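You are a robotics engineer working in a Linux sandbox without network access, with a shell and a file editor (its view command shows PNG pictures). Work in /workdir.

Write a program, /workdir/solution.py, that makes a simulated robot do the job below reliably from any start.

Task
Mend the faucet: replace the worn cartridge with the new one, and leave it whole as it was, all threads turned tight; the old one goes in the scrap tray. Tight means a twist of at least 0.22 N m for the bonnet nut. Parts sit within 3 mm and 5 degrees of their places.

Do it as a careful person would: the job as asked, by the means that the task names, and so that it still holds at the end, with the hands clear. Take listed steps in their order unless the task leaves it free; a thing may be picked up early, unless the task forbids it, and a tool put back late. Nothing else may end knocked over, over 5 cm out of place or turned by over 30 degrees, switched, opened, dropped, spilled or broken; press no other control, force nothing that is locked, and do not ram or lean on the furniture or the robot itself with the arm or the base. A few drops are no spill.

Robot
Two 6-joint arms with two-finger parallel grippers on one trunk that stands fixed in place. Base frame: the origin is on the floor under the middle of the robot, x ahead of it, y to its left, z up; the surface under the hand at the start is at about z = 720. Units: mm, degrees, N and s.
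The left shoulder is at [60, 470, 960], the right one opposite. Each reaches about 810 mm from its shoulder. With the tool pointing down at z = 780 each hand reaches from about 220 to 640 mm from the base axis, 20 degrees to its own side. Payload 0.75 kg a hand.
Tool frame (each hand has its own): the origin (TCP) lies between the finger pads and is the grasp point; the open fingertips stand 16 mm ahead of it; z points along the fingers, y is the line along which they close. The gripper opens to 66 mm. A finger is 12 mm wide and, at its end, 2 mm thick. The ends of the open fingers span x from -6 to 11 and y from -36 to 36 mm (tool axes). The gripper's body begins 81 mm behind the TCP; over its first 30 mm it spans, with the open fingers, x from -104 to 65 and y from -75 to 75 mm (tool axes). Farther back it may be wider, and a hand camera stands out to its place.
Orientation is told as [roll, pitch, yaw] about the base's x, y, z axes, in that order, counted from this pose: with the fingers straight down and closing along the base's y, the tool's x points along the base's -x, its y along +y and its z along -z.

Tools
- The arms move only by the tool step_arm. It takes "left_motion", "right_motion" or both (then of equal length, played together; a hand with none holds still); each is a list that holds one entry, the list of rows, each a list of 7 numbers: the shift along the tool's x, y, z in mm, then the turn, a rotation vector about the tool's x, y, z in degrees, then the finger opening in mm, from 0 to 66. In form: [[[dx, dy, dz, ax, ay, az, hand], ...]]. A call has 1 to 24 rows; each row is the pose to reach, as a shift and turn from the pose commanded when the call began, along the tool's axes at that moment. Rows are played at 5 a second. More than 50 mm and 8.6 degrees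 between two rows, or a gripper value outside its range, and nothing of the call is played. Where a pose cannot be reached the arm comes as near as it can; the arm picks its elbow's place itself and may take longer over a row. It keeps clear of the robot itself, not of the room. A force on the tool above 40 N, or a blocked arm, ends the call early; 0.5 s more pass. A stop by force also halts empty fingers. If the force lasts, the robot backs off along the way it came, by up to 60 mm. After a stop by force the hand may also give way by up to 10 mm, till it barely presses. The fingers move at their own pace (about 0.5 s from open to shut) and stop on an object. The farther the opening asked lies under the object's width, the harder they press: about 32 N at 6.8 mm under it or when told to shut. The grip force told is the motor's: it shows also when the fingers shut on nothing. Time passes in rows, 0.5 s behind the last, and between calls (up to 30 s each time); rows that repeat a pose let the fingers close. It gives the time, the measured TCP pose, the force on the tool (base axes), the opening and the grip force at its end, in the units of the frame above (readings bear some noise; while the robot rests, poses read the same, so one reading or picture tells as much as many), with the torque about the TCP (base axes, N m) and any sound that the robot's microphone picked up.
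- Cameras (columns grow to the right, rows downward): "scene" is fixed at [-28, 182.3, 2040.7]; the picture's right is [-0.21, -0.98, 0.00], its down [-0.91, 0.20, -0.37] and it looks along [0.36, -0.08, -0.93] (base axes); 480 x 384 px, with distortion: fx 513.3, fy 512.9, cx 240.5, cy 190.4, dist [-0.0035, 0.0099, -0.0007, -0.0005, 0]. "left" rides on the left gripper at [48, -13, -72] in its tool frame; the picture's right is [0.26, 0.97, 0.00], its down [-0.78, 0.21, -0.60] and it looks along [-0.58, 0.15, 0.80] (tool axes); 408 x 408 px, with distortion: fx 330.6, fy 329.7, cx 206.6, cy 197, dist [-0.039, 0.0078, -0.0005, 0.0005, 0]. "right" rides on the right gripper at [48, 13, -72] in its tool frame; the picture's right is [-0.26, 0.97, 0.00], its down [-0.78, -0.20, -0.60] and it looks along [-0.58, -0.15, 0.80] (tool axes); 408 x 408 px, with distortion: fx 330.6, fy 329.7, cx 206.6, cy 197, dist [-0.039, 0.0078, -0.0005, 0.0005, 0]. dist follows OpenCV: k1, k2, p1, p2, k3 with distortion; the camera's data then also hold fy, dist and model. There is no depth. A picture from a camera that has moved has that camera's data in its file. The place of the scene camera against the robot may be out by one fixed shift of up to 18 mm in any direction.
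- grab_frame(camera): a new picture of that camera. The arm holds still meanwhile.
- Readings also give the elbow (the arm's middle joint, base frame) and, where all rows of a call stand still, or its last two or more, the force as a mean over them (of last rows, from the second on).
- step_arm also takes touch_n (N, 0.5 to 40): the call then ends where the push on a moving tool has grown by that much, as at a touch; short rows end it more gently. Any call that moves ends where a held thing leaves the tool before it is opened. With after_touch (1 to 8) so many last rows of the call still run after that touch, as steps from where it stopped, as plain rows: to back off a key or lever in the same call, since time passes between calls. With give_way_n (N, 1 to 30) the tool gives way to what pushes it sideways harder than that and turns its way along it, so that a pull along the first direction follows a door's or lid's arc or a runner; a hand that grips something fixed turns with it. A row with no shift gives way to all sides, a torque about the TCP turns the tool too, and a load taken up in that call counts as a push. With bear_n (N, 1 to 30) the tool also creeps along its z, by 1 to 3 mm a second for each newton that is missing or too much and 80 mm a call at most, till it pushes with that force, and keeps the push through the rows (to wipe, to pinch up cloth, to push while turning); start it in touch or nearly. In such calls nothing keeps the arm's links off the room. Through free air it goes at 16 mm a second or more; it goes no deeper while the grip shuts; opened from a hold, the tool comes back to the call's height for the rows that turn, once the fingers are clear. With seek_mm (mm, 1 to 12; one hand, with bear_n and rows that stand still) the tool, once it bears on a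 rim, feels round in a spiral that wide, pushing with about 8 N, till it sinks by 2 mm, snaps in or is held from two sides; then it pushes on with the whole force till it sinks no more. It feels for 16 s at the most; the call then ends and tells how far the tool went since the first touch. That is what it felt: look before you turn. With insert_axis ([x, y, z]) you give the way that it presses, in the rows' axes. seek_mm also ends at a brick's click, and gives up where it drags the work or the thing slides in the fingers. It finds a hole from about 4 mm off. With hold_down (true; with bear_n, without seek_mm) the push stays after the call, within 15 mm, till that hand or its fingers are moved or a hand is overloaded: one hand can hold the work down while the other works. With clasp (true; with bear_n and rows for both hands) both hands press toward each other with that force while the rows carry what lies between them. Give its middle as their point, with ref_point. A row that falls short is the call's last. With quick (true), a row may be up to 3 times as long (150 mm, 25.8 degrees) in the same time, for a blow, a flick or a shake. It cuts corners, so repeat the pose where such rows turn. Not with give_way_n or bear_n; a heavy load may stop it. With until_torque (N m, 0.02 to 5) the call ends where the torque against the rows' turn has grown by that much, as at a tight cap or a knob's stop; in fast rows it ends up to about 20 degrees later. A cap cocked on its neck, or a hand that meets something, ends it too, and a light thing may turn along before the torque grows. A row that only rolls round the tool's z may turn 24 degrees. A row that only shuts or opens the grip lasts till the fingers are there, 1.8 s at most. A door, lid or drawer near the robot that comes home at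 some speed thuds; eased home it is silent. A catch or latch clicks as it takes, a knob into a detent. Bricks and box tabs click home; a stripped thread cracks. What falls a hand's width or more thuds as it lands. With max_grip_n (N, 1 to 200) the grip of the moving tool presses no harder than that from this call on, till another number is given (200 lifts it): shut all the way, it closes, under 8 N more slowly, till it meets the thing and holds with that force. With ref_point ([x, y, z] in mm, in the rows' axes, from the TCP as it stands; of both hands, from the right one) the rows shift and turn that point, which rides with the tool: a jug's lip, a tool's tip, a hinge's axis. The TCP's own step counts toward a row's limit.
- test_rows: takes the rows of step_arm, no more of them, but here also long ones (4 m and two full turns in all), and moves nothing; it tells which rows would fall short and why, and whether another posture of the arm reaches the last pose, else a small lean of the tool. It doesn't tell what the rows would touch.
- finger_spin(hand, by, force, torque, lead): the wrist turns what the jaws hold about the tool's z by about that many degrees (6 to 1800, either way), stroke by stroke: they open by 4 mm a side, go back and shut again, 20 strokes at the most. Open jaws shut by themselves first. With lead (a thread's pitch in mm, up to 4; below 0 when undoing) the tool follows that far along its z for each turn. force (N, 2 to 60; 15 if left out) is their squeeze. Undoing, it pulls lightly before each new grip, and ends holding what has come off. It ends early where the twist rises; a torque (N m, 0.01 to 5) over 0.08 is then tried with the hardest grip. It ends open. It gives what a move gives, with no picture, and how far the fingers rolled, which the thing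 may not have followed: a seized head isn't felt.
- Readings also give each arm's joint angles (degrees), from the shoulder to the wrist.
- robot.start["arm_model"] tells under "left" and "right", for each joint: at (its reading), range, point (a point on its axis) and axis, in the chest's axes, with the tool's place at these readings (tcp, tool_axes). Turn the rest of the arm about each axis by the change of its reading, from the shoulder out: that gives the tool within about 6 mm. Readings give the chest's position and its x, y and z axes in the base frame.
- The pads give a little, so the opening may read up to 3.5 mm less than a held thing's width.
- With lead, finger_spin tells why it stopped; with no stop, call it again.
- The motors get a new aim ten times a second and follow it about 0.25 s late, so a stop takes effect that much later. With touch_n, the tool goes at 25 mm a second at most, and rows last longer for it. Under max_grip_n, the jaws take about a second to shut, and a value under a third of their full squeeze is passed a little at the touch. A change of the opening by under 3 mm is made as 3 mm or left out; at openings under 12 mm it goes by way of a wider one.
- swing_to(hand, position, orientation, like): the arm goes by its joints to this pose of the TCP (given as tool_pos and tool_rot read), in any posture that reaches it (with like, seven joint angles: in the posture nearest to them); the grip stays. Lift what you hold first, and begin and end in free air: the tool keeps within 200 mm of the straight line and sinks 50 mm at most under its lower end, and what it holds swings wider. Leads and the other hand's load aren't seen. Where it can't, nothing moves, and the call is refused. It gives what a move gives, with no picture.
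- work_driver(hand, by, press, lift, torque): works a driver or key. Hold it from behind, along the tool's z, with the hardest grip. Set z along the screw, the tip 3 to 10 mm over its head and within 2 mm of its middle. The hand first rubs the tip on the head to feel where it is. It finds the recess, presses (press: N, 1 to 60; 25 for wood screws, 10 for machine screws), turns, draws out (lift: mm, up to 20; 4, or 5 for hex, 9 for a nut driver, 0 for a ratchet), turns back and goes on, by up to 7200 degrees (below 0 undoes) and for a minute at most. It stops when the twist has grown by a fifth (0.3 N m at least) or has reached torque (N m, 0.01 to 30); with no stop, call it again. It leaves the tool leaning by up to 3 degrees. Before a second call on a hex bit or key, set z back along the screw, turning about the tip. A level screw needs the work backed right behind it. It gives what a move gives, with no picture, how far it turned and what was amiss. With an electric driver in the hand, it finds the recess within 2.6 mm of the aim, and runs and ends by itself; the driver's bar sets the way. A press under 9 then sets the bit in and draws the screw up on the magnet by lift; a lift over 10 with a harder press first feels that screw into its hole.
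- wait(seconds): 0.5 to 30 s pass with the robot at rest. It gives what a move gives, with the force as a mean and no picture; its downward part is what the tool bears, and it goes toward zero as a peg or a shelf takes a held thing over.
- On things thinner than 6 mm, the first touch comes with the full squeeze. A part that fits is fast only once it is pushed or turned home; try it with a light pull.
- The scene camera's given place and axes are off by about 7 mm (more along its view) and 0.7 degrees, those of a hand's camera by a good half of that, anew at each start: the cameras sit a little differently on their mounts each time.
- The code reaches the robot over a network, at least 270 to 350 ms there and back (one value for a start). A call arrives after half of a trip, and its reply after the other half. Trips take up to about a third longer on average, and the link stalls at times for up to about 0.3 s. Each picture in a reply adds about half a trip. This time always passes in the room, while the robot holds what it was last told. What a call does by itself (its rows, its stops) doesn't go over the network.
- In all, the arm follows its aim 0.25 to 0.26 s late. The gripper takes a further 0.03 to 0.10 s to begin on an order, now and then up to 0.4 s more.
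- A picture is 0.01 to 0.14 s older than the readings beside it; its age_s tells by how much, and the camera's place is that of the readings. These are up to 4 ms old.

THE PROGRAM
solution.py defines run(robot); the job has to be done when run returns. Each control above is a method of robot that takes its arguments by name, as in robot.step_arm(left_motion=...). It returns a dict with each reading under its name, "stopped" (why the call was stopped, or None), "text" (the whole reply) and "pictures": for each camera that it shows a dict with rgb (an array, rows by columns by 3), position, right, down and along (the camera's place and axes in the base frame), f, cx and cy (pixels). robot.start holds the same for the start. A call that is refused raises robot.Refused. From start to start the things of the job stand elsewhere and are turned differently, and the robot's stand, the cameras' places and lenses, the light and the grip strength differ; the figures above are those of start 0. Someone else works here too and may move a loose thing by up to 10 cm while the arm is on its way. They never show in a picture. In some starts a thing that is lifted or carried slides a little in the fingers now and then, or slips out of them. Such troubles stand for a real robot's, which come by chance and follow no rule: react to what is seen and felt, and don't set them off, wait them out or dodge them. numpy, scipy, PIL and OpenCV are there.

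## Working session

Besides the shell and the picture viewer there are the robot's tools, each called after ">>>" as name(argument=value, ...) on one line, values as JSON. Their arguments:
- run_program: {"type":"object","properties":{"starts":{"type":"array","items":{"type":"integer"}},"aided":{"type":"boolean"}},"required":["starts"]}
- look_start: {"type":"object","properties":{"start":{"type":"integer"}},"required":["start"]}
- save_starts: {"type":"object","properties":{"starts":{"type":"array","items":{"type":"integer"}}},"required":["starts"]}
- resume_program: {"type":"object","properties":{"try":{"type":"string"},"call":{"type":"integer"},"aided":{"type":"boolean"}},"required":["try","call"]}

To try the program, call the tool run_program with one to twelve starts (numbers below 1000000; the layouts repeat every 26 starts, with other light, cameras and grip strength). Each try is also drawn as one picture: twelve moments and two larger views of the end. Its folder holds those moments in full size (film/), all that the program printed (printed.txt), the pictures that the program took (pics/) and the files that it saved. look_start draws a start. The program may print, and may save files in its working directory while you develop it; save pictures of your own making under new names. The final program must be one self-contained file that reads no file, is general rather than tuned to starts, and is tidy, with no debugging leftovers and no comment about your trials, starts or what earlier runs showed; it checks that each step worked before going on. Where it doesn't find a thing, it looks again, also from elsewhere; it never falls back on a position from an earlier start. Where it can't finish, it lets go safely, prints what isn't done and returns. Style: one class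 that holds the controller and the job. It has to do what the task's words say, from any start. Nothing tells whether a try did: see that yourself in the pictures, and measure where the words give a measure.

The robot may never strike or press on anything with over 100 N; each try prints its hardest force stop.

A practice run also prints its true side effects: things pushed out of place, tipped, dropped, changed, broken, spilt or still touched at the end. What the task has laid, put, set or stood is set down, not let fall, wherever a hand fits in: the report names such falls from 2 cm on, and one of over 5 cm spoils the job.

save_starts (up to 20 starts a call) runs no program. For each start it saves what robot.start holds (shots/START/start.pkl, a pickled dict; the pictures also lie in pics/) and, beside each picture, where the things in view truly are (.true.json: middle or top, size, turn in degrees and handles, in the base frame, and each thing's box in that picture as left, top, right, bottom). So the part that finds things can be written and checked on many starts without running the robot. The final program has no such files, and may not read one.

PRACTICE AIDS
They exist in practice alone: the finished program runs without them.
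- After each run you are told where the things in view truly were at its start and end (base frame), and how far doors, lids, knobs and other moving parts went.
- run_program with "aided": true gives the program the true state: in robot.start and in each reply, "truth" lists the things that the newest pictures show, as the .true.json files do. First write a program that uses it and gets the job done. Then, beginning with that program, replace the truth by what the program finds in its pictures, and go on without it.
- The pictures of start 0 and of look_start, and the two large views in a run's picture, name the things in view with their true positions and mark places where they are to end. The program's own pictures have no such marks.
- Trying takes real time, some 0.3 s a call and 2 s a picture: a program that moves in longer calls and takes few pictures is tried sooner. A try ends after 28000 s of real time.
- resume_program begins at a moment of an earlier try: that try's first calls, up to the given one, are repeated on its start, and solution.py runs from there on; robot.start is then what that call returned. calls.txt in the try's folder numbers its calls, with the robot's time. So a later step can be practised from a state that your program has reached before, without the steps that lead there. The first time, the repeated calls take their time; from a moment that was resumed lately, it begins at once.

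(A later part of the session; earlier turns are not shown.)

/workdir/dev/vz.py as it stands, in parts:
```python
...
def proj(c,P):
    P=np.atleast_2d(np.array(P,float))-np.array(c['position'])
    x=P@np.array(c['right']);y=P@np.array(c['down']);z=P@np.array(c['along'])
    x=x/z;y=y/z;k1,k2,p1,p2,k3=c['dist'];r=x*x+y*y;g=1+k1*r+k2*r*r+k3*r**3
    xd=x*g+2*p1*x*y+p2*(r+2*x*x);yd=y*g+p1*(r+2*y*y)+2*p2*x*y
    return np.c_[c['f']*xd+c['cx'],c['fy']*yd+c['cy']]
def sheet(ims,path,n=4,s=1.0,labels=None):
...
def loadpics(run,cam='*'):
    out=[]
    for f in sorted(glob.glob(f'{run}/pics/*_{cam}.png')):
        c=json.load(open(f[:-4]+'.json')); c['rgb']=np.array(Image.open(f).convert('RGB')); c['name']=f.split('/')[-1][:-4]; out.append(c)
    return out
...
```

View /workdir/v/a.png

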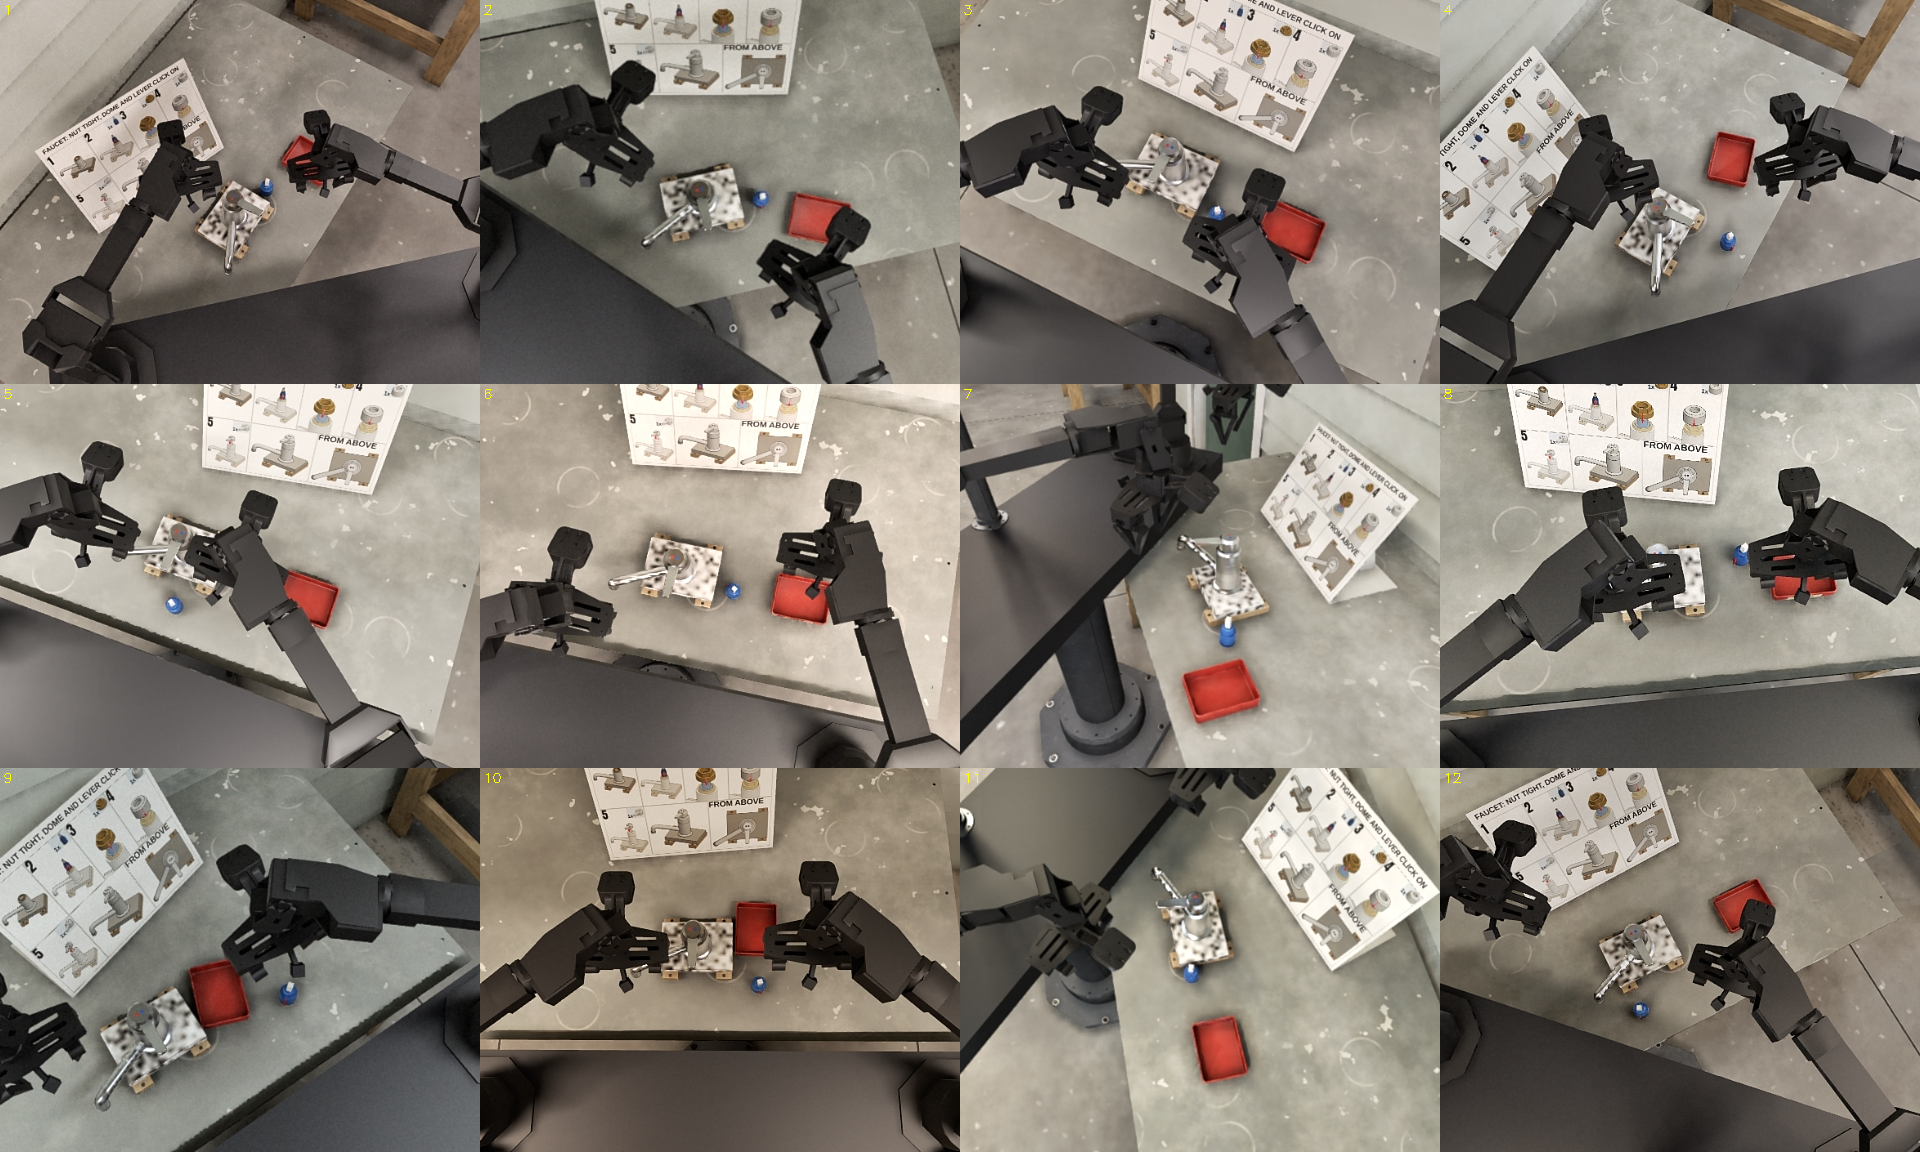

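```bash
cd /workdir; python -c "
import sys; sys.path.insert(0,'dev')
from vz import *
P=[]
for r in (3,4,5,6):
    P+=[dict(c,name=f'{r}:'+c['name']) for c in loadpics(glob.glob('runs/%03d_*'%r)[0],'left') if not c['name'].startswith('000')]
print(len(P))
sheet([c['rgb'] for c in P[:24]],'v/t.png',6,.8,[c['name'] for c in P[:24]])
sheet([c['rgb'] for c in P[24:48]],'v/t2.png',6,.8,[c['name'] for c in P[24:48]])
P=[]
for r in (7,8,9,10,11,12):
    P+=[dict(c,name=f'{r}:'+c['name']) for c in loadpics(glob.glob('runs/%03d_*'%r)[0],'left') if not c['name'].startswith('000')]
print(len(P))
sheet([c['rgb'] for c in P[:24]],'v/t3.png',6,.8,[c['name'] for c in P[:24]])
"
```

```text
42
41
```

View /workdir/v/t.png

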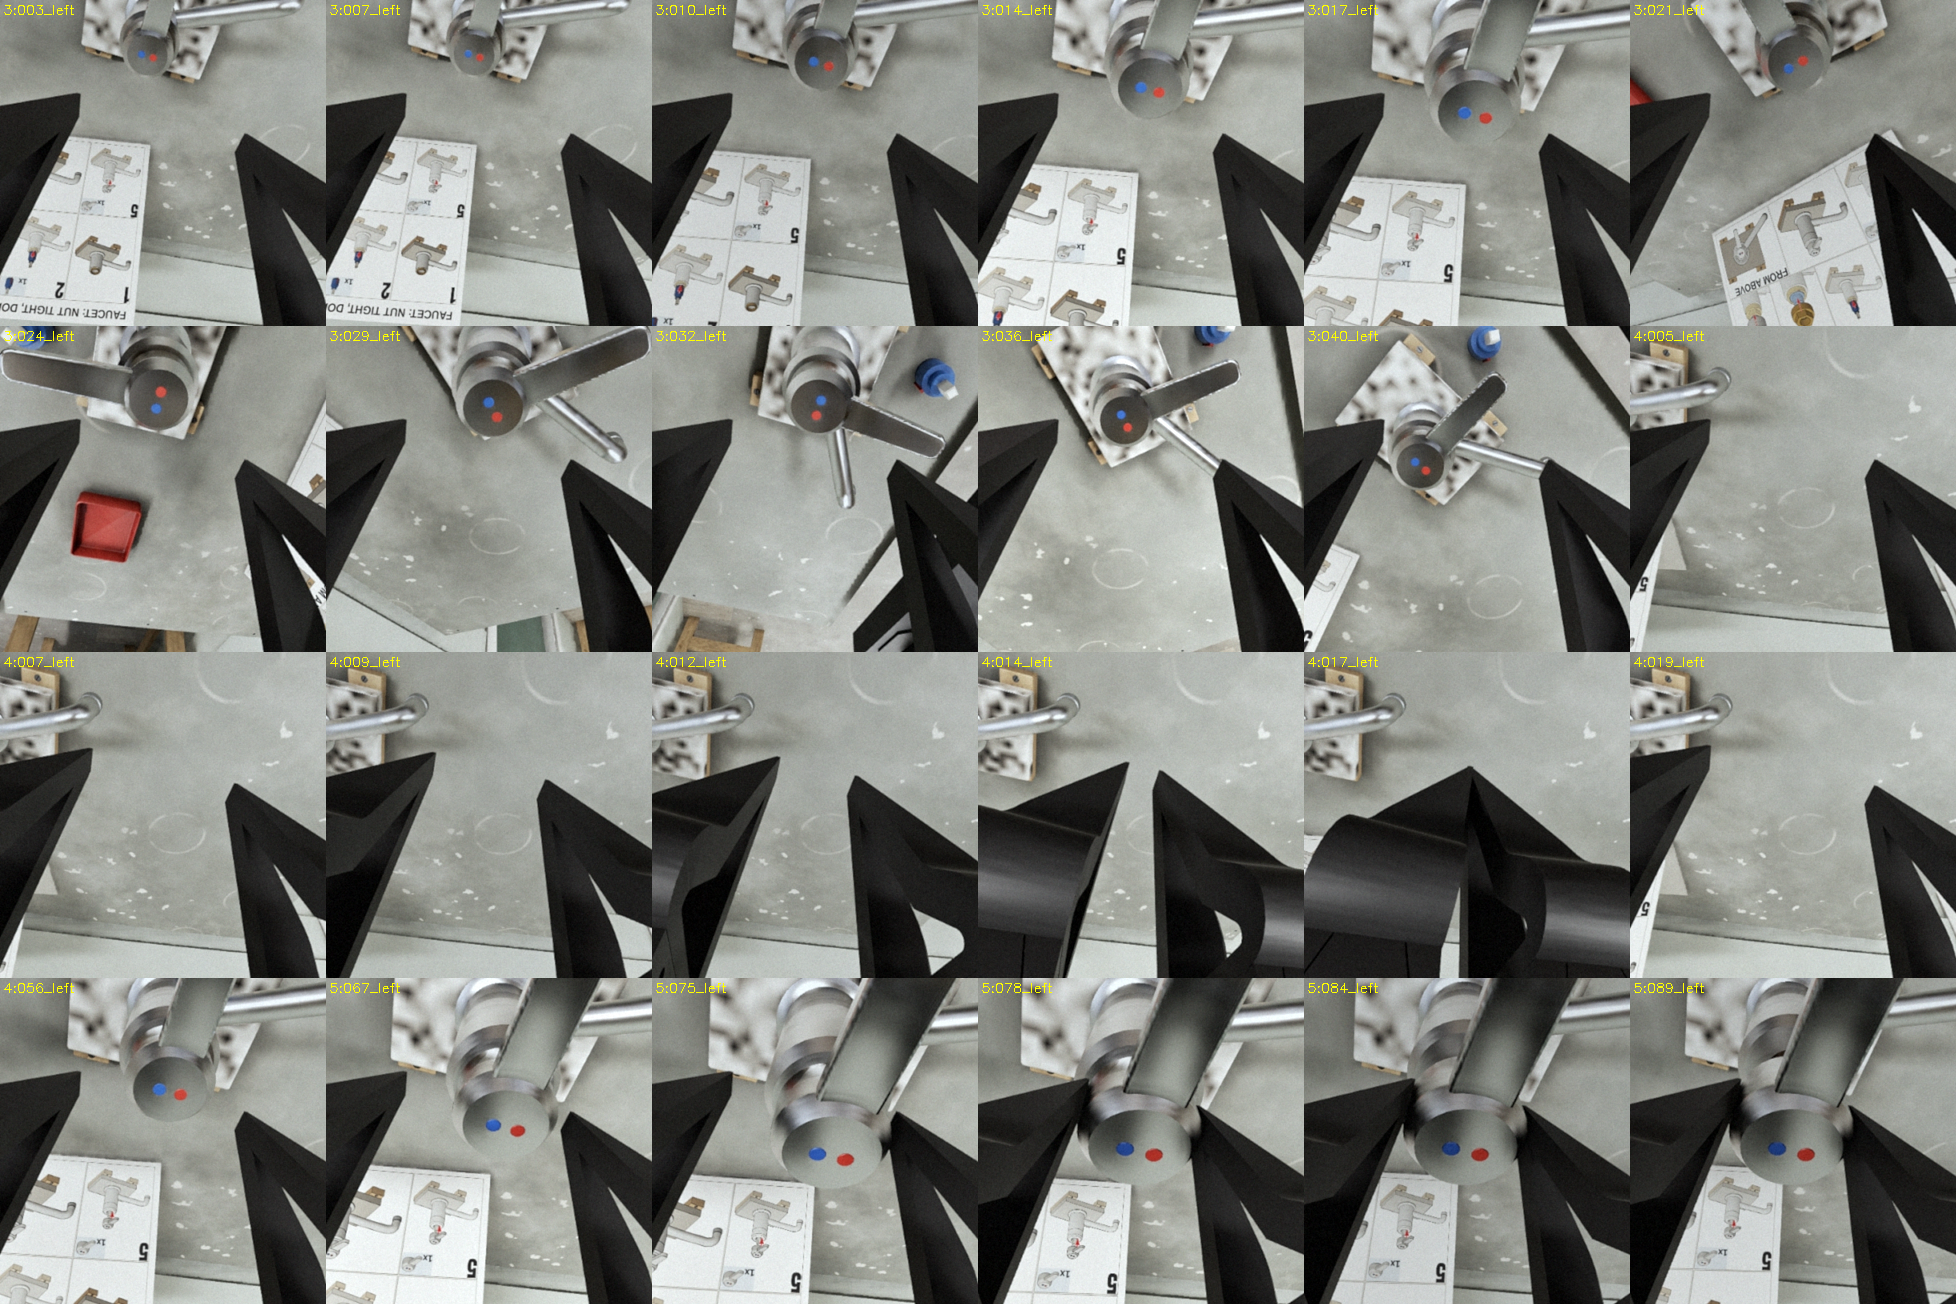

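View /workdir/v/t2.png

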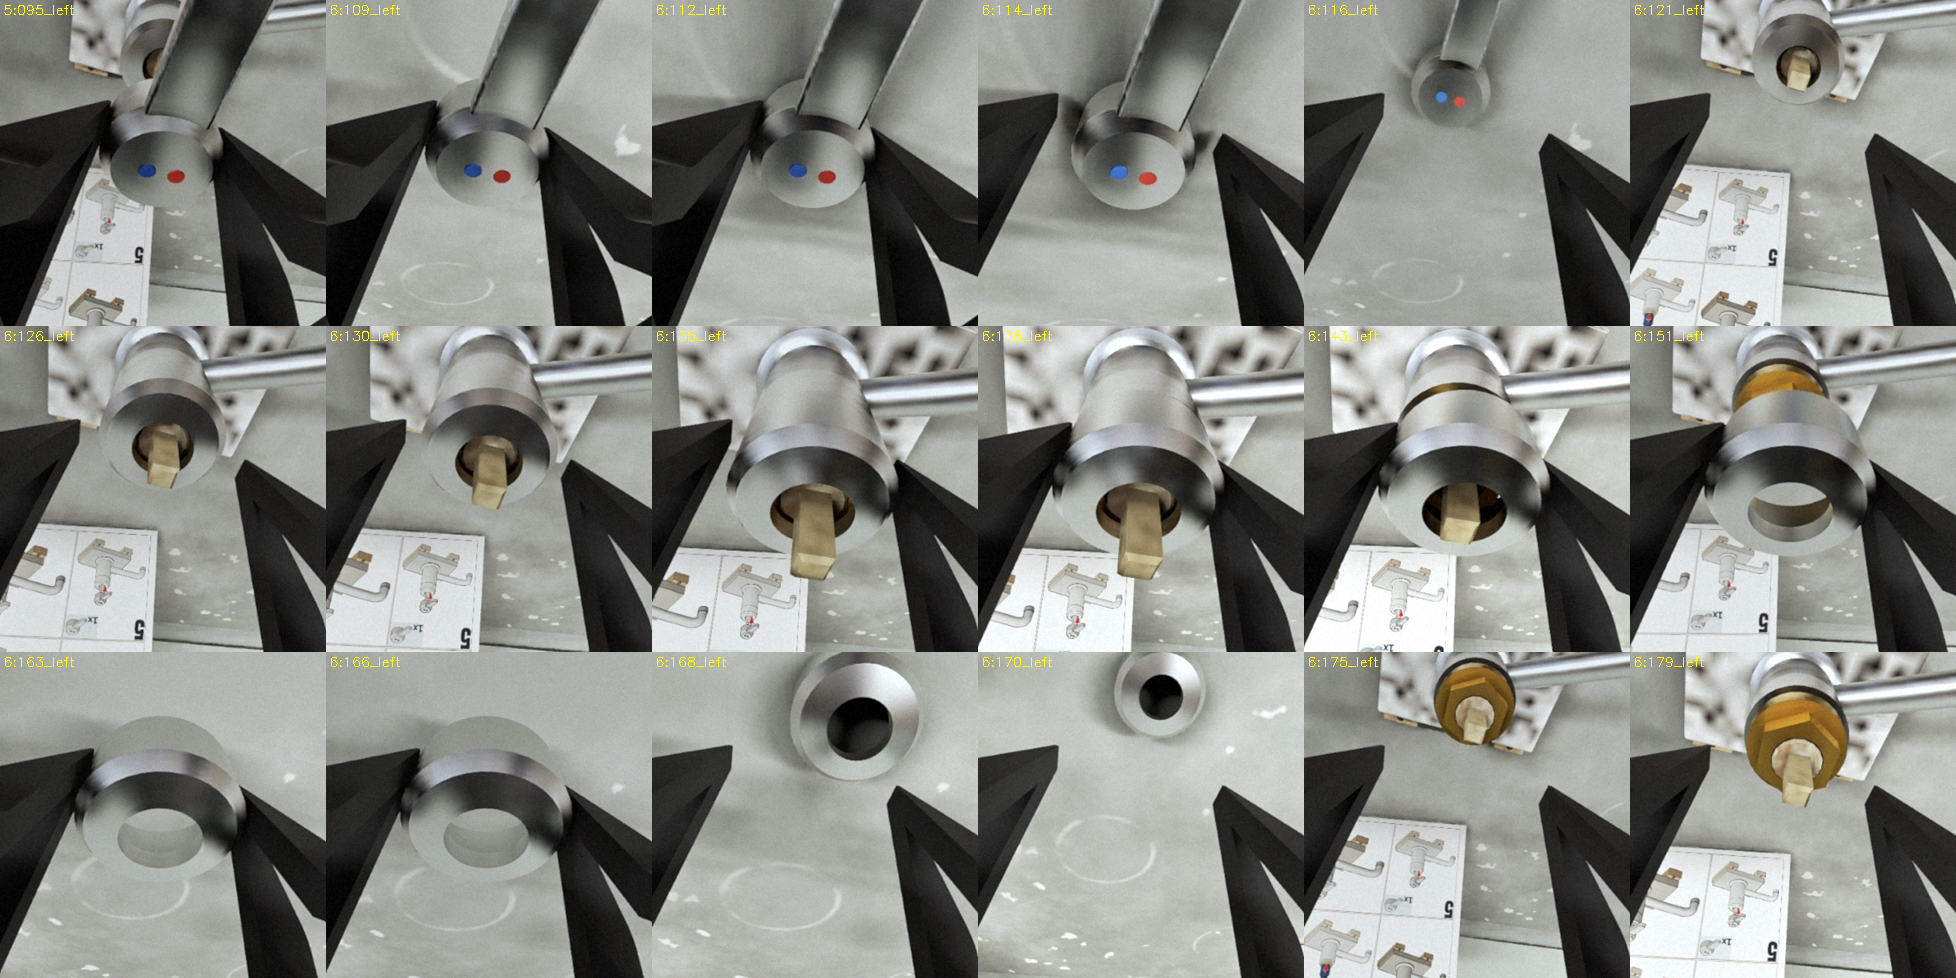

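View /workdir/v/t3.png

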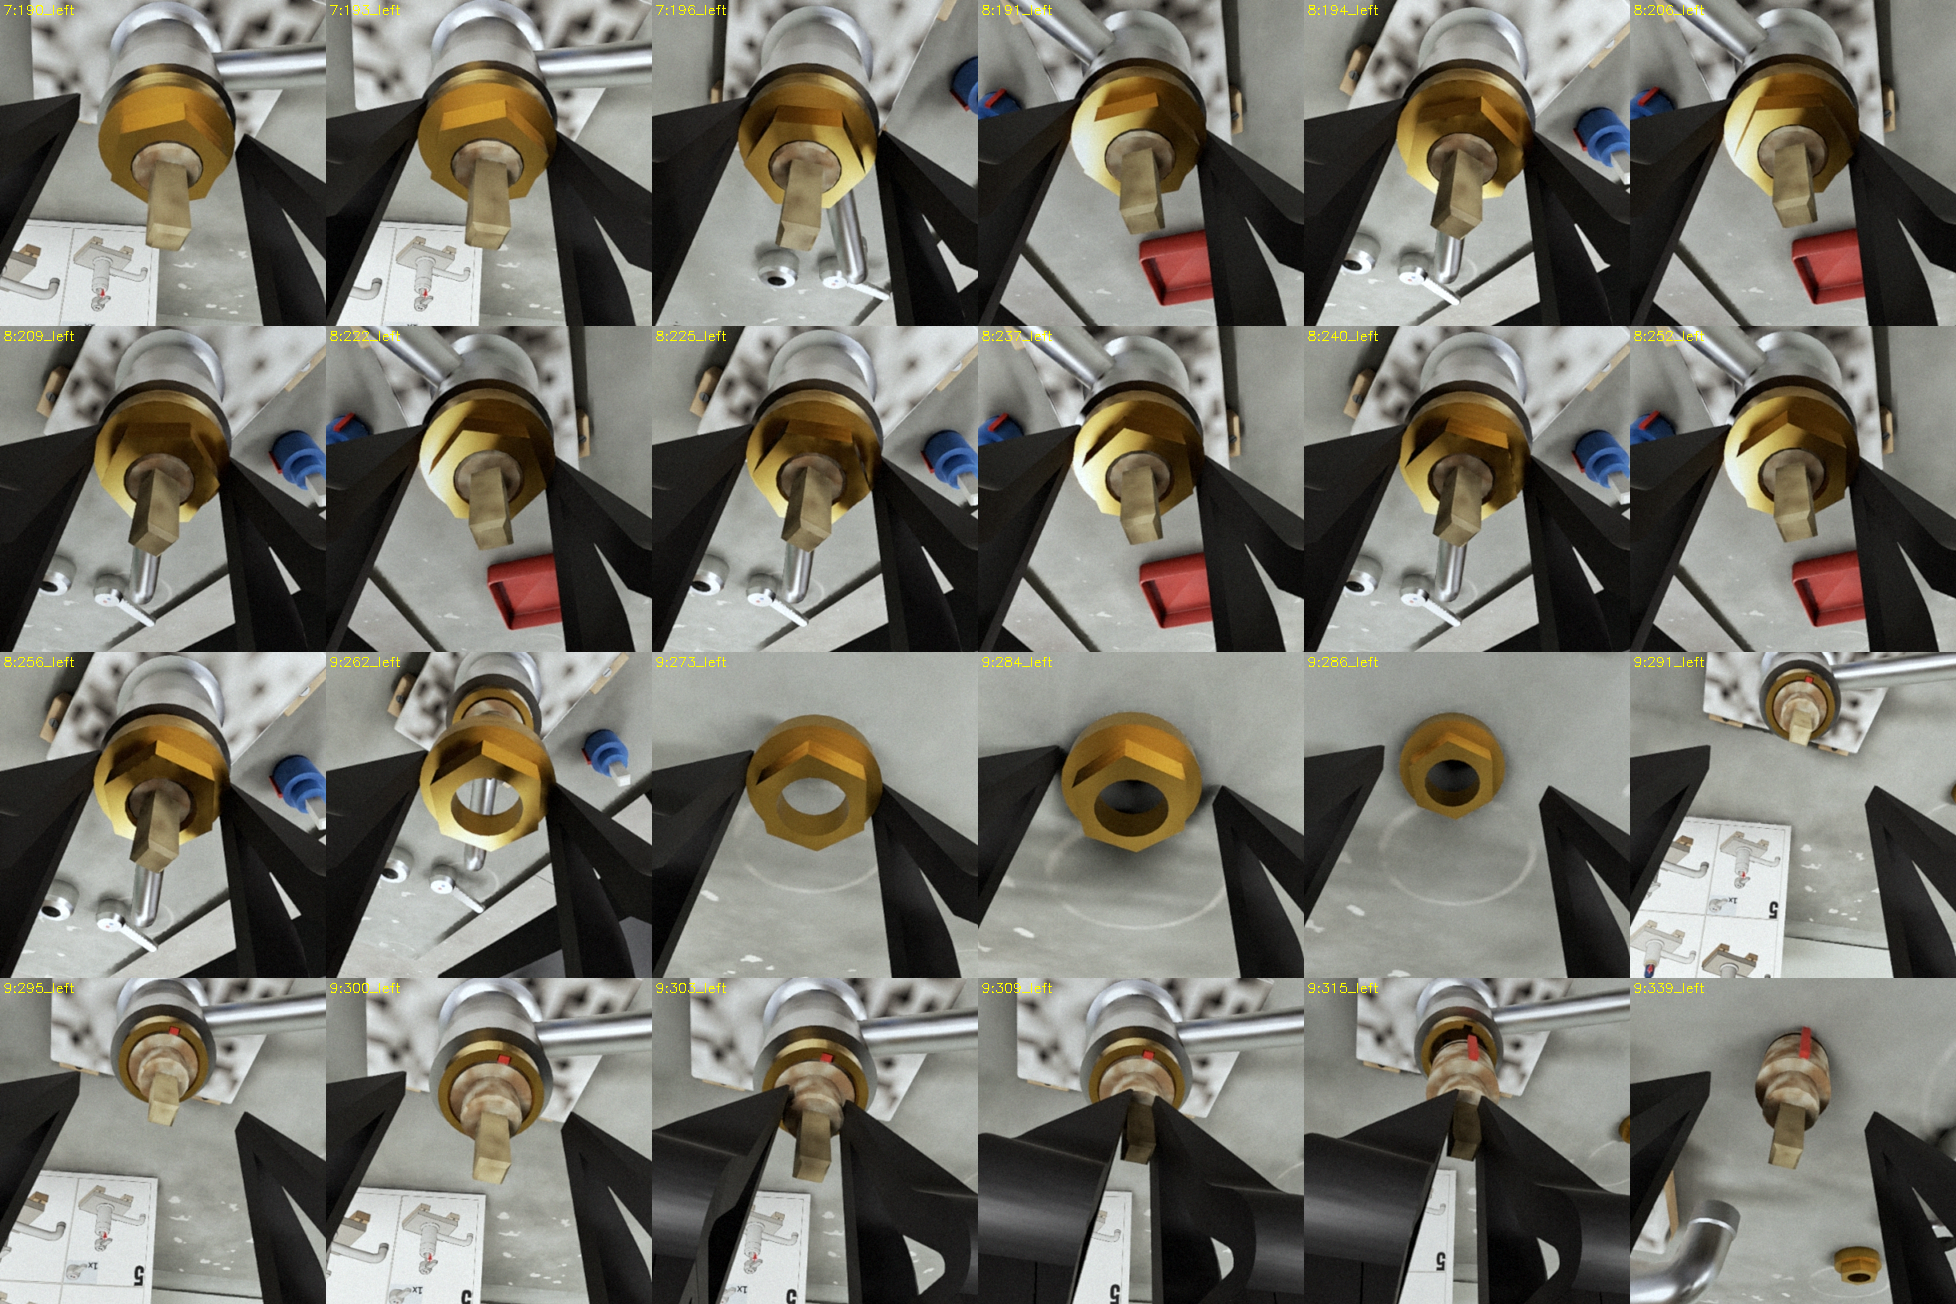

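```bash
cd /workdir; cat > dev/a5.py <<'E'
import sys; sys.path.insert(0,'dev')
from kin import *; import pickle
np.set_printoptions(precision=2,suppress=True,linewidth=220,floatmode='fixed',sign=' ')
st,data=pickle.load(open('runs/013_start4/log.pkl','rb'))
pq=None
for h,k,qc,o in data[:56]:
    q=np.array(o[h+'_joint angles'])[J]
    print(k.ljust(5),'%6.1f'%o['t'],'dc',(qc-pq[0]) if pq else qc,'dq',(q-pq[1]) if pq else q,'e',qc-q)
    pq=(qc,q)
print(data[10][3]['text'])
print(st['arm_model']['left'])
E
python dev/a5.py
```

```text
swing    3.2 dc [ 48.91  34.19  58.66   0.03  87.17  48.87] dq [ 49.20  34.00  60.20   0.00  86.90  49.10] e [-0.29  0.19 -1.54  0.03  0.27 -0.23]
wait     4.5 dc [ 0.00  0.00  0.00  0.00  0.00  0.00] dq [ 0.00  0.40 -0.50  0.00  0.00 -0.10] e [-0.29 -0.21 -1.04  0.03  0.27 -0.13]
wait     5.8 dc [ 0.00  0.00  0.00  0.00  0.00  0.00] dq [-0.10  0.00 -0.10  0.00  0.00  0.00] e [-0.19 -0.21 -0.94  0.03  0.27 -0.13]
wait     7.6 dc [ 0.00  0.00  0.00  0.00  0.00  0.00] dq [ 0.00  0.00 -0.10  0.00  0.10  0.00] e [-0.19 -0.21 -0.84  0.03  0.17 -0.13]
wait    10.4 dc [ 0.00  0.00  0.00  0.00  0.00  0.00] dq [ 0.00  0.10 -0.10  0.00  0.00  0.00] e [-0.19 -0.31 -0.74  0.03  0.17 -0.13]
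wait    15.3 dc [ 0.00  0.00  0.00  0.00  0.00  0.00] dq [ 0.00  0.10  0.00  0.00  0.00  0.00] e [-0.19 -0.41 -0.74  0.03  0.17 -0.13]
wait    24.1 dc [ 0.00  0.00  0.00  0.00  0.00  0.00] dq [-0.10  0.10 -0.10  0.00  0.00  0.00] e [-0.09 -0.51 -0.64  0.03  0.17 -0.13]
step    25.6 dc [ 0.43  1.23  0.83 -3.00  2.26  1.12] dq [ 0.10  1.20  0.10 -2.80  2.60  0.70] e [ 0.24 -0.47  0.08 -0.17 -0.17  0.28]
step    27.0 dc [-0.27  0.35  0.36  0.29  0.03  0.55] dq [ 0.20  0.20  0.30 -0.10 -0.20  0.60] e [-0.23 -0.32  0.15  0.22  0.06  0.23]
step    28.5 dc [-0.15 -0.04 -0.19  0.24  0.02 -0.12] dq [-0.10  0.00  0.30  0.10  0.00  0.10] e [-0.27 -0.36 -0.34  0.36  0.07  0.01]
step    29.9 dc [-0.98 -0.39  0.02 -0.53  0.69  1.45] dq [-1.10  0.10  0.00  0.00  0.80  1.10] e [-0.15 -0.85 -0.32 -0.17 -0.03  0.37]
wait    31.7 dc [ 0.00  0.00  0.00  0.00  0.00  0.00] dq [ 0.00  0.00  0.00  0.00  0.10  0.00] e [-0.15 -0.85 -0.32 -0.17 -0.13  0.37]
step    33.1 dc [-1.36 -1.13 -0.17  0.00  0.00  0.00] dq [-1.40  0.00 -0.10 -0.10 -0.10  0.20] e [-0.11 -1.98 -0.40 -0.07 -0.03  0.17]
step    34.5 dc [ 0.42 -0.27 -0.15  0.82  0.00  0.00] dq [ 0.20  0.00 -0.10  0.40  0.10  0.20] e [ 0.12 -2.25 -0.45  0.35 -0.13 -0.03]
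step    36.0 dc [-0.64 -2.47  0.42  0.27 -3.07 -1.71] dq [-0.40 -1.80  0.00  0.70 -2.70 -1.60] e [-0.13 -2.92 -0.03 -0.08 -0.50 -0.14]
step    37.4 dc [-0.04 -0.28 -0.10  0.10  0.04 -0.51] dq [ 0.00 -0.40  0.00  0.00 -0.30 -0.40] e [-0.16 -2.81 -0.13  0.01 -0.17 -0.25]
wait    39.2 dc [ 0.00  0.00  0.00  0.00  0.00  0.00] dq [-0.10 -0.10  0.00  0.00 -0.10  0.00] e [-0.06 -2.71 -0.13  0.01 -0.07 -0.25]
step    40.7 dc [ 0.12  0.21  0.13 -0.33  0.29 -0.20] dq [ 0.00 -0.10  0.10  0.00  0.20 -0.40] e [ 0.06 -2.39 -0.10 -0.31  0.03 -0.05]
step    42.1 dc [ 1.10 -0.21  1.86 -0.05 -3.12 -0.78] dq [ 1.00 -0.10  1.40 -0.20 -2.60 -0.60] e [ 0.16 -2.51  0.36 -0.16 -0.50 -0.23]
step    43.5 dc [ 0.03  0.16 -0.98 -0.81  0.20 -0.47] dq [ 0.10  0.00  0.00 -1.00 -0.20 -0.60] e [ 0.08 -2.34 -0.62  0.03 -0.10 -0.10]
step    44.9 dc [ 0.05  0.18 -0.66  0.10  0.49 -0.12] dq [ 0.10  0.00 -0.20  0.00  0.00  0.00] e [ 0.03 -2.16 -1.08  0.13  0.39 -0.22]
wait    46.8 dc [ 0.00  0.00  0.00  0.00  0.00  0.00] dq [ 0.10 -0.10 -0.10  0.00  0.10  0.00] e [-0.07 -2.06 -0.98  0.13  0.29 -0.22]
step    48.2 dc [-1.01  1.13  0.63  2.24 -0.83 -2.21] dq [-0.80  0.00 -0.10  2.10 -0.20 -2.00] e [-0.28 -0.93 -0.25  0.27 -0.33 -0.43]
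step    49.6 dc [-0.06 -0.27  0.78  0.19  0.00  0.00] dq [-0.10  0.00  0.60  0.30 -0.30 -0.20] e [-0.24 -1.20 -0.07  0.16 -0.03 -0.23]
step    51.0 dc [ 0.18  0.16 -0.26 -0.00  0.18  0.19] dq [ 0.00  0.00  0.10  0.00  0.00  0.00] e [-0.06 -1.04 -0.43  0.16  0.14 -0.05]
step    52.4 dc [ 1.10  0.38 -0.24 -0.65  2.64 -0.19] dq [ 1.00  0.00 -0.10 -0.50  2.70 -0.20] e [ 0.03 -0.65 -0.57  0.02  0.08 -0.03]
wait    54.2 dc [ 0.00  0.00  0.00  0.00  0.00  0.00] dq [ 0.00  0.00 -0.10  0.00  0.00  0.00] e [ 0.03 -0.65 -0.47  0.02  0.08 -0.03]
step    55.6 dc [-0.07  0.02 -1.43  0.33 -0.65  0.86] dq [ 0.00  0.00 -1.10  0.20 -0.20  0.60] e [-0.04 -0.63 -0.79  0.15 -0.37  0.23]
step    57.0 dc [-0.03  0.16  0.49  0.15 -0.35 -0.61] dq [ 0.00  0.10 -0.10  0.10 -0.60 -0.10] e [-0.06 -0.57 -0.21  0.20 -0.12 -0.28]
step    58.5 dc [ 2.19 -0.17 -1.72  0.36 -0.48  2.13] dq [ 1.90 -0.10 -1.00  0.70 -0.40  1.60] e [ 0.23 -0.64 -0.93 -0.14 -0.20  0.25]
step    59.9 dc [ 0.02  0.01 -0.71  0.47 -1.03  0.67] dq [ 0.10  0.10 -1.10  0.40 -0.70  0.60] e [ 0.15 -0.73 -0.54 -0.07 -0.53  0.32]
wait    61.7 dc [ 0.00  0.00  0.00  0.00  0.00  0.00] dq [ 0.00  0.00 -0.10  0.00 -0.10  0.00] e [ 0.15 -0.73 -0.44 -0.07 -0.43  0.32]
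step    63.1 dc [ 0.30 -0.37 -0.99  0.25  1.02 -0.40] dq [ 0.40  0.00 -0.80  0.00  0.70  0.00] e [ 0.05 -1.09 -0.63  0.18 -0.11 -0.08]
step    64.5 dc [-1.56  0.88 -0.91 -1.27 -0.87  1.33] dq [-1.30  0.20 -0.90 -0.90 -0.80  0.90] e [-0.21 -0.41 -0.64 -0.19 -0.18  0.35]
step    66.1 dc [-0.20  0.17  0.00 -0.84 -0.32 -0.95] dq [-0.30  0.10 -0.30 -0.70 -0.60 -0.50] e [-0.11 -0.34 -0.34 -0.33  0.10 -0.10]
step    67.6 dc [ 0.00 -0.27  0.00  0.58 -0.02 -0.02] dq [ 0.00  0.10  0.00  0.00  0.20  0.00] e [-0.11 -0.71 -0.34  0.25 -0.12 -0.12]
wait    69.4 dc [ 0.00  0.00  0.00  0.00  0.00  0.00] dq [ 0.00  0.00  0.00  0.00  0.00  0.00] e [-0.11 -0.71 -0.34  0.25 -0.12 -0.12]
step    70.8 dc [ 0.64 -0.63  0.00  1.06  0.71 -2.90] dq [ 0.40  0.00  0.10  1.40  0.00 -3.00] e [ 0.13 -1.35 -0.44 -0.08  0.58 -0.02]
step    72.2 dc [ 0.42 -0.35  0.00 -0.90 -0.39  1.63] dq [ 0.40  0.00  0.00 -0.80  0.40  1.30] e [ 0.14 -1.70 -0.44 -0.18 -0.21  0.31]
step    73.6 dc [-0.24  0.04  0.00 -0.00  0.36 -0.09] dq [ 0.10  0.00  0.00 -0.20 -0.10  0.30] e [-0.19 -1.66 -0.44  0.01  0.25 -0.09]
step    75.2 dc [-0.79  0.35  1.75  1.66  4.93  0.52] dq [-0.60  0.00  1.10  1.30  5.00  0.40] e [-0.38 -1.31  0.21  0.37  0.18  0.03]
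wait    77.1 dc [ 0.00  0.00  0.00  0.00  0.00  0.00] dq [ 0.00  0.00  0.00  0.10  0.30  0.10] e [-0.38 -1.31  0.21  0.27 -0.12 -0.07]
step    78.5 dc [-0.30 -0.08 -0.07  0.11 -0.03  0.17] dq [-0.50  0.00  0.20  0.30 -0.10  0.00] e [-0.17 -1.39 -0.06  0.08 -0.05  0.11]
step    79.9 dc [-0.33  0.20 -0.23 -0.47  0.26  0.53] dq [-0.30  0.00  0.00 -0.30  0.20  0.50] e [-0.21 -1.19 -0.29 -0.09  0.01  0.13]
step    81.3 dc [ 0.62  0.24 -1.45  2.62  0.06 -2.85] dq [ 0.30  0.00 -0.70  2.10 -0.10 -2.10] e [ 0.11 -0.95 -1.04  0.43  0.17 -0.61]
step    82.7 dc [-0.39  0.05  0.00  0.00 -0.46  1.23] dq [-0.10  0.00 -0.30  0.20 -0.10  0.50] e [-0.18 -0.90 -0.74  0.23 -0.19  0.11]
wait    84.5 dc [ 0.00  0.00  0.00  0.00  0.00  0.00] dq [ 0.00  0.00 -0.10  0.00  0.00  0.00] e [-0.18 -0.90 -0.64  0.23 -0.19  0.11]
step    85.9 dc [ 0.19 -0.65  0.02 -0.65  0.44  0.07] dq [ 0.00  0.00  0.00 -0.20  0.20  0.00] e [ 0.01 -1.55 -0.63 -0.22  0.05  0.18]
step    87.4 dc [ 0.69 -1.36  4.57  0.65 -2.66  0.93] dq [ 0.60 -0.30  3.90  0.20 -2.30  0.90] e [ 0.10 -2.61  0.05  0.23 -0.31  0.21]
step    88.8 dc [-0.34  0.00 -1.27  0.00 -0.97 -0.30] dq [-0.10 -0.10 -0.30  0.10 -1.00 -0.10] e [-0.14 -2.51 -0.92  0.13 -0.28  0.02]
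step    90.2 dc [ 0.10  0.00 -0.10 -0.23 -0.05 -0.47] dq [ 0.00 -0.10 -0.20  0.00 -0.40 -0.30] e [-0.04 -2.41 -0.82 -0.10  0.07 -0.15]
wait    92.0 dc [ 0.00  0.00  0.00  0.00  0.00  0.00] dq [ 0.00  0.00 -0.10  0.00  0.00  0.00] e [-0.04 -2.41 -0.72 -0.10  0.07 -0.15]
swing   95.9 dc [-13.45 -19.79  73.66  -2.76 -50.40 -12.12] dq [-13.40 -22.20  72.70  -2.70 -49.90 -12.30] e [-0.09  0.01  0.25 -0.16 -0.43  0.03]
wait    97.2 dc [ 0.00  0.00  0.00  0.00  0.00  0.00] dq [ 0.00  0.00  0.10  0.00 -0.10  0.00] e [-0.09  0.01  0.15 -0.16 -0.33  0.03]
wait    98.5 dc [ 0.00  0.00  0.00  0.00  0.00  0.00] dq [ 0.00  0.00  0.10  0.00 -0.10  0.00] e [-0.09  0.01  0.05 -0.16 -0.23  0.03]
wait   100.3 dc [ 0.00  0.00  0.00  0.00  0.00  0.00] dq [ 0.00  0.10  0.00  0.00  0.00  0.00] e [-0.09 -0.09  0.05 -0.16 -0.23  0.03]
t: 29.9
left_tool_pos: [401.8, 103.4, 936.3]
left_tool_rot: [6.7, 1.8, 3.4]
left_ft_force: [-5.6, 6.4, -1.7]
left_moment: [-0.27, -0.15, -0.02]
left_width: 66.0
left_finger_force: 0.1
left_joint angles: [48.1, 36.2, 0.0, 60.0, -2.8, 90.2, 51.5]
left_elbow: [210.1, 302.2, 1167.1]
right_tool_pos: [299.7, -300.9, 993.3]
right_tool_rot: [-0.9, 1.2, -0.1]
right_ft_force: [2.4, 1.9, -0.2]
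right_moment: [-0.06, 0.0, -0.01]
right_width: 66.0
right_finger_force: 0.0
right_joint angles: [35.3, -9.8, 0.0, 113.9, 0.0, 77.5, 35.3]
right_elbow: [66.1, -466.0, 1266.1]
left joints allow a turn about the tool's z of: [220.0, -120.0]
chest position: [-0.1, -0.1, 960.1]
chest axes: [[1.0, 0.0, 0.0], [0.0, 1.0, 0.0], [0.0, 0.0, 1.0]]
{'at': [51.65, 15.78, 0.01, 70.91, 0.02, 94.08, 51.58], 'range': [[-175.0, 175.0], [-104.0, 70.0], [0.0, 0.0], [2.0, 178.0], [-175.0, 175.0], [-105.0, 126.0], [-175.0, 175.0]], 'point': [[60.0, 470.0, -48.1], [60.0, 470.0, 0.0], [60.0, 470.0, 0.0], [146.2, 361.1, 272.5], [270.1, 204.5, 284.0], [332.0, 126.2, 289.8], [331.1, 127.3, 185.1]], 'axis': [[0.0, 0.0, -1.0], [0.7843, 0.6204, 0.0], [0.0, 0.0, 0.0], [0.7843, 0.6204, 0.0], [-0.6194, 0.7829, -0.0576], [0.7843, 0.6204, -0.0004], [0.0087, -0.0104, 0.9999]], 'slides': [False, False, False, False, False, False, False], 'tcp': [330.3, 128.3, 90.1], 'tool_axes': [[-1.0, 0.0005, 0.008], [0.0005, 0.9999, 0.0104], [-0.008, 0.0104, -0.9999]]}
```

```bash
cd /workdir; cat > dev/a6.py <<'E'
import sys; sys.path.insert(0,'dev')
from vz import *
def things(s):
    T=json.load(open(f'shots/{s}/pics/000_scene.true.json'))['things']
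    for c in('left','right'): T+=json.load(open(f'shots/{s}/pics/000_{c}.true.json'))['things']
    d={}
    for t in T:
        if 'centre' in t: d.setdefault(t['name'],t)
    return d
if __name__=='__main__':
  ims=[]
  for s in range(26):
    d=things(s); f=d.get('trim dome') or d.get('faucet lever'); F=np.array(f['centre'][:2]); a=np.radians(f['yaw']+90)
    if f['name']!='trim dome': F=F+30.5*np.array([np.cos(a),np.sin(a)])
    R=np.array([[np.cos(a),np.sin(a)],[-np.sin(a),np.cos(a)]])
    print(s,F.round(),f['yaw'],[(n[:9],(R@(np.array(t['centre'][:2])-F)).round().tolist(),t['yaw']-f['yaw']-90) for n,t in d.items() if n in('new cartridge','scrap tray','faucet leaflet')],'L',(R@([60,470]-F)).round(),'R',(R@([60,-470]-F)).round())
    c=json.load(open(f'shots/{s}/pics/000_scene.json')); im=np.array(Image.open(f'shots/{s}/pics/000_scene.png').convert('RGB'))
    u,v=np.meshgrid(np.arange(-380,380,2.),np.arange(-300,340,2.))
    P=np.c_[(np.c_[-v.ravel(),-u.ravel()]@R)+F,np.full(u.size,760)]
    uv=proj(c,P).astype(np.float32).reshape(*u.shape,2)
    ims.append(cv2.remap(im,uv[...,0],uv[...,1],cv2.INTER_CUBIC))
  sheet(ims[:25],'v/a.png',5,1,list(map(str,range(26))))
E
python dev/a6.py
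```

```text
0 [403. 120.] -45.0 [('new cartr', [-25.0, -123.0], 23.0), ('scrap tra', [-83.0, -261.0], 0.0), ('faucet le', [307.0, -1.0], -109.0)] L [  5. 490.] R [-660. -175.]
1 [403. 120.] -45.0 [('new cartr', [-25.0, -134.0], -97.0), ('scrap tra', [-99.0, -255.0], -115.0)] L [  5. 490.] R [-660. -175.]
2 [520. 150.] -90.0 [('new cartr', [-46.0, -130.0], 44.0), ('scrap tra', [-10.0, -290.0], -90.0)] L [-460.  320.] R [-460. -620.]
3 [403. 120.] -45.0 [('new cartr', [-152.0, -56.0], -121.0), ('scrap tra', [-57.0, -253.0], 106.0), ('faucet le', [352.0, 59.0], -92.0)] L [  5. 490.] R [-660. -175.]
4 [420.  50.] -90.0 [('new cartr', [-125.0, -13.0], 145.0), ('scrap tra', [-10.0, -290.0], -90.0)] L [-360.  420.] R [-360. -520.]
5 [420. -50.] -90.0 [('new cartr', [-25.0, -127.0], 148.0), ('scrap tra', [-10.0, -290.0], -90.0)] L [-360.  520.] R [-360. -420.]
6 [403. 120.] -45.0 [('new cartr', [-49.0, -133.0], -220.0), ('scrap tra', [-113.0, -253.0], -181.0), ('faucet le', [325.0, 99.0], -92.0)] L [  5. 490.] R [-660. -175.]
7 [420.  50.] -90.0 [('new cartr', [39.0, -172.0], -148.0), ('scrap tra', [-10.0, -290.0], -90.0)] L [-360.  420.] R [-360. -520.]
8 [420.  50.] -90.0 [('new cartr', [-72.0, -269.0], -145.0), ('scrap tra', [8.0, -155.0], 160.0)] L [-360.  420.] R [-360. -520.]
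9 [420.  50.] -90.0 [('new cartr', [-91.0, -147.0], -73.0), ('scrap tra', [48.0, -142.0], 178.0)] L [-360.  420.] R [-360. -520.]
10 [403. 120.] -45.0 [('new cartr', [-34.0, -106.0], -205.0), ('faucet le', [325.0, 64.0], -73.0), ('scrap tra', [-10.0, -290.0], -90.0)] L [  5. 490.] R [-660. -175.]
11 [403. 120.] -45.0 [('new cartr', [-133.0, 64.0], -115.0), ('scrap tra', [-10.0, -290.0], -90.0), ('faucet le', [319.0, -12.0], -86.0)] L [  5. 490.] R [-660. -175.]
12 [470. 100.] -90.0 [('new cartr', [-140.0, 26.0], -162.0), ('scrap tra', [-16.0, -189.0], 155.0)] L [-410.  370.] R [-410. -570.]
13 [403. 191.] -45.0 [('new cartr', [-135.0, 37.0], 119.0), ('scrap tra', [-102.0, -259.0], -29.0), ('faucet le', [290.0, -68.0], -70.0)] L [-45. 440.] R [-710. -225.]
14 [520. 150.] -90.0 [('new cartr', [-168.0, -219.0], -129.0), ('scrap tra', [-10.0, -290.0], -90.0)] L [-460.  320.] R [-460. -620.]
15 [474. 191.] -45.0 [('new cartr', [-162.0, -97.0], -162.0), ('scrap tra', [-98.0, -242.0], -7.0), ('faucet le', [278.0, -42.0], -76.0)] L [-95. 490.] R [-760. -175.]
16 [403. 120.] -45.0 [('new cartr', [102.0, -146.0], -103.0), ('faucet le', [290.0, -47.0], -76.0)] L [  5. 490.] R [-660. -175.]
17 [420.  50.] -90.0 [('new cartr', [109.0, -101.0], -147.0), ('scrap tra', [-107.0, -203.0], -17.0)] L [-360.  420.] R [-360. -520.]
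18 [403. 120.] -45.0 [('new cartr', [-109.0, -129.0], -118.0), ('scrap tra', [-10.0, -290.0], -90.0)] L [  5. 490.] R [-660. -175.]
19 [403. 120.] -45.0 [('new cartr', [-158.0, -23.0], 7.0), ('scrap tra', [-86.0, -194.0], -185.0), ('faucet le', [335.0, 48.0], -94.0)] L [  5. 490.] R [-660. -175.]
20 [403. 120.] -45.0 [('new cartr', [-100.0, -25.0], 34.0), ('faucet le', [276.0, -93.0], -96.0)] L [  5. 490.] R [-660. -175.]
21 [520. 150.] -90.0 [('new cartr', [-172.0, -208.0], -48.0), ('scrap tra', [-29.0, -181.0], -174.0)] L [-460.  320.] R [-460. -620.]
22 [420.  50.] -90.0 [('new cartr', [127.0, 15.0], -45.0), ('scrap tra', [-116.0, -183.0], -63.0)] L [-360.  420.] R [-360. -520.]
23 [474. 120.] -45.0 [('new cartr', [-124.0, -96.0], -6.0), ('scrap tra', [-96.0, -236.0], 17.0)] L [-45. 540.] R [-710. -124.]
24 [403. 120.] -45.0 [('new cartr', [1.0, -140.0], 65.0), ('faucet le', [289.0, -2.0], -110.0), ('scrap tra', [-10.0, -290.0], -90.0)] L [  5. 490.] R [-660. -175.]
25 [520. 150.] -90.0 [('new cartr', [-107.0, -98.0], 25.0), ('scrap tra', [-10.0, -290.0], -90.0)] L [-460.  320.] R [-460. -620.]
```

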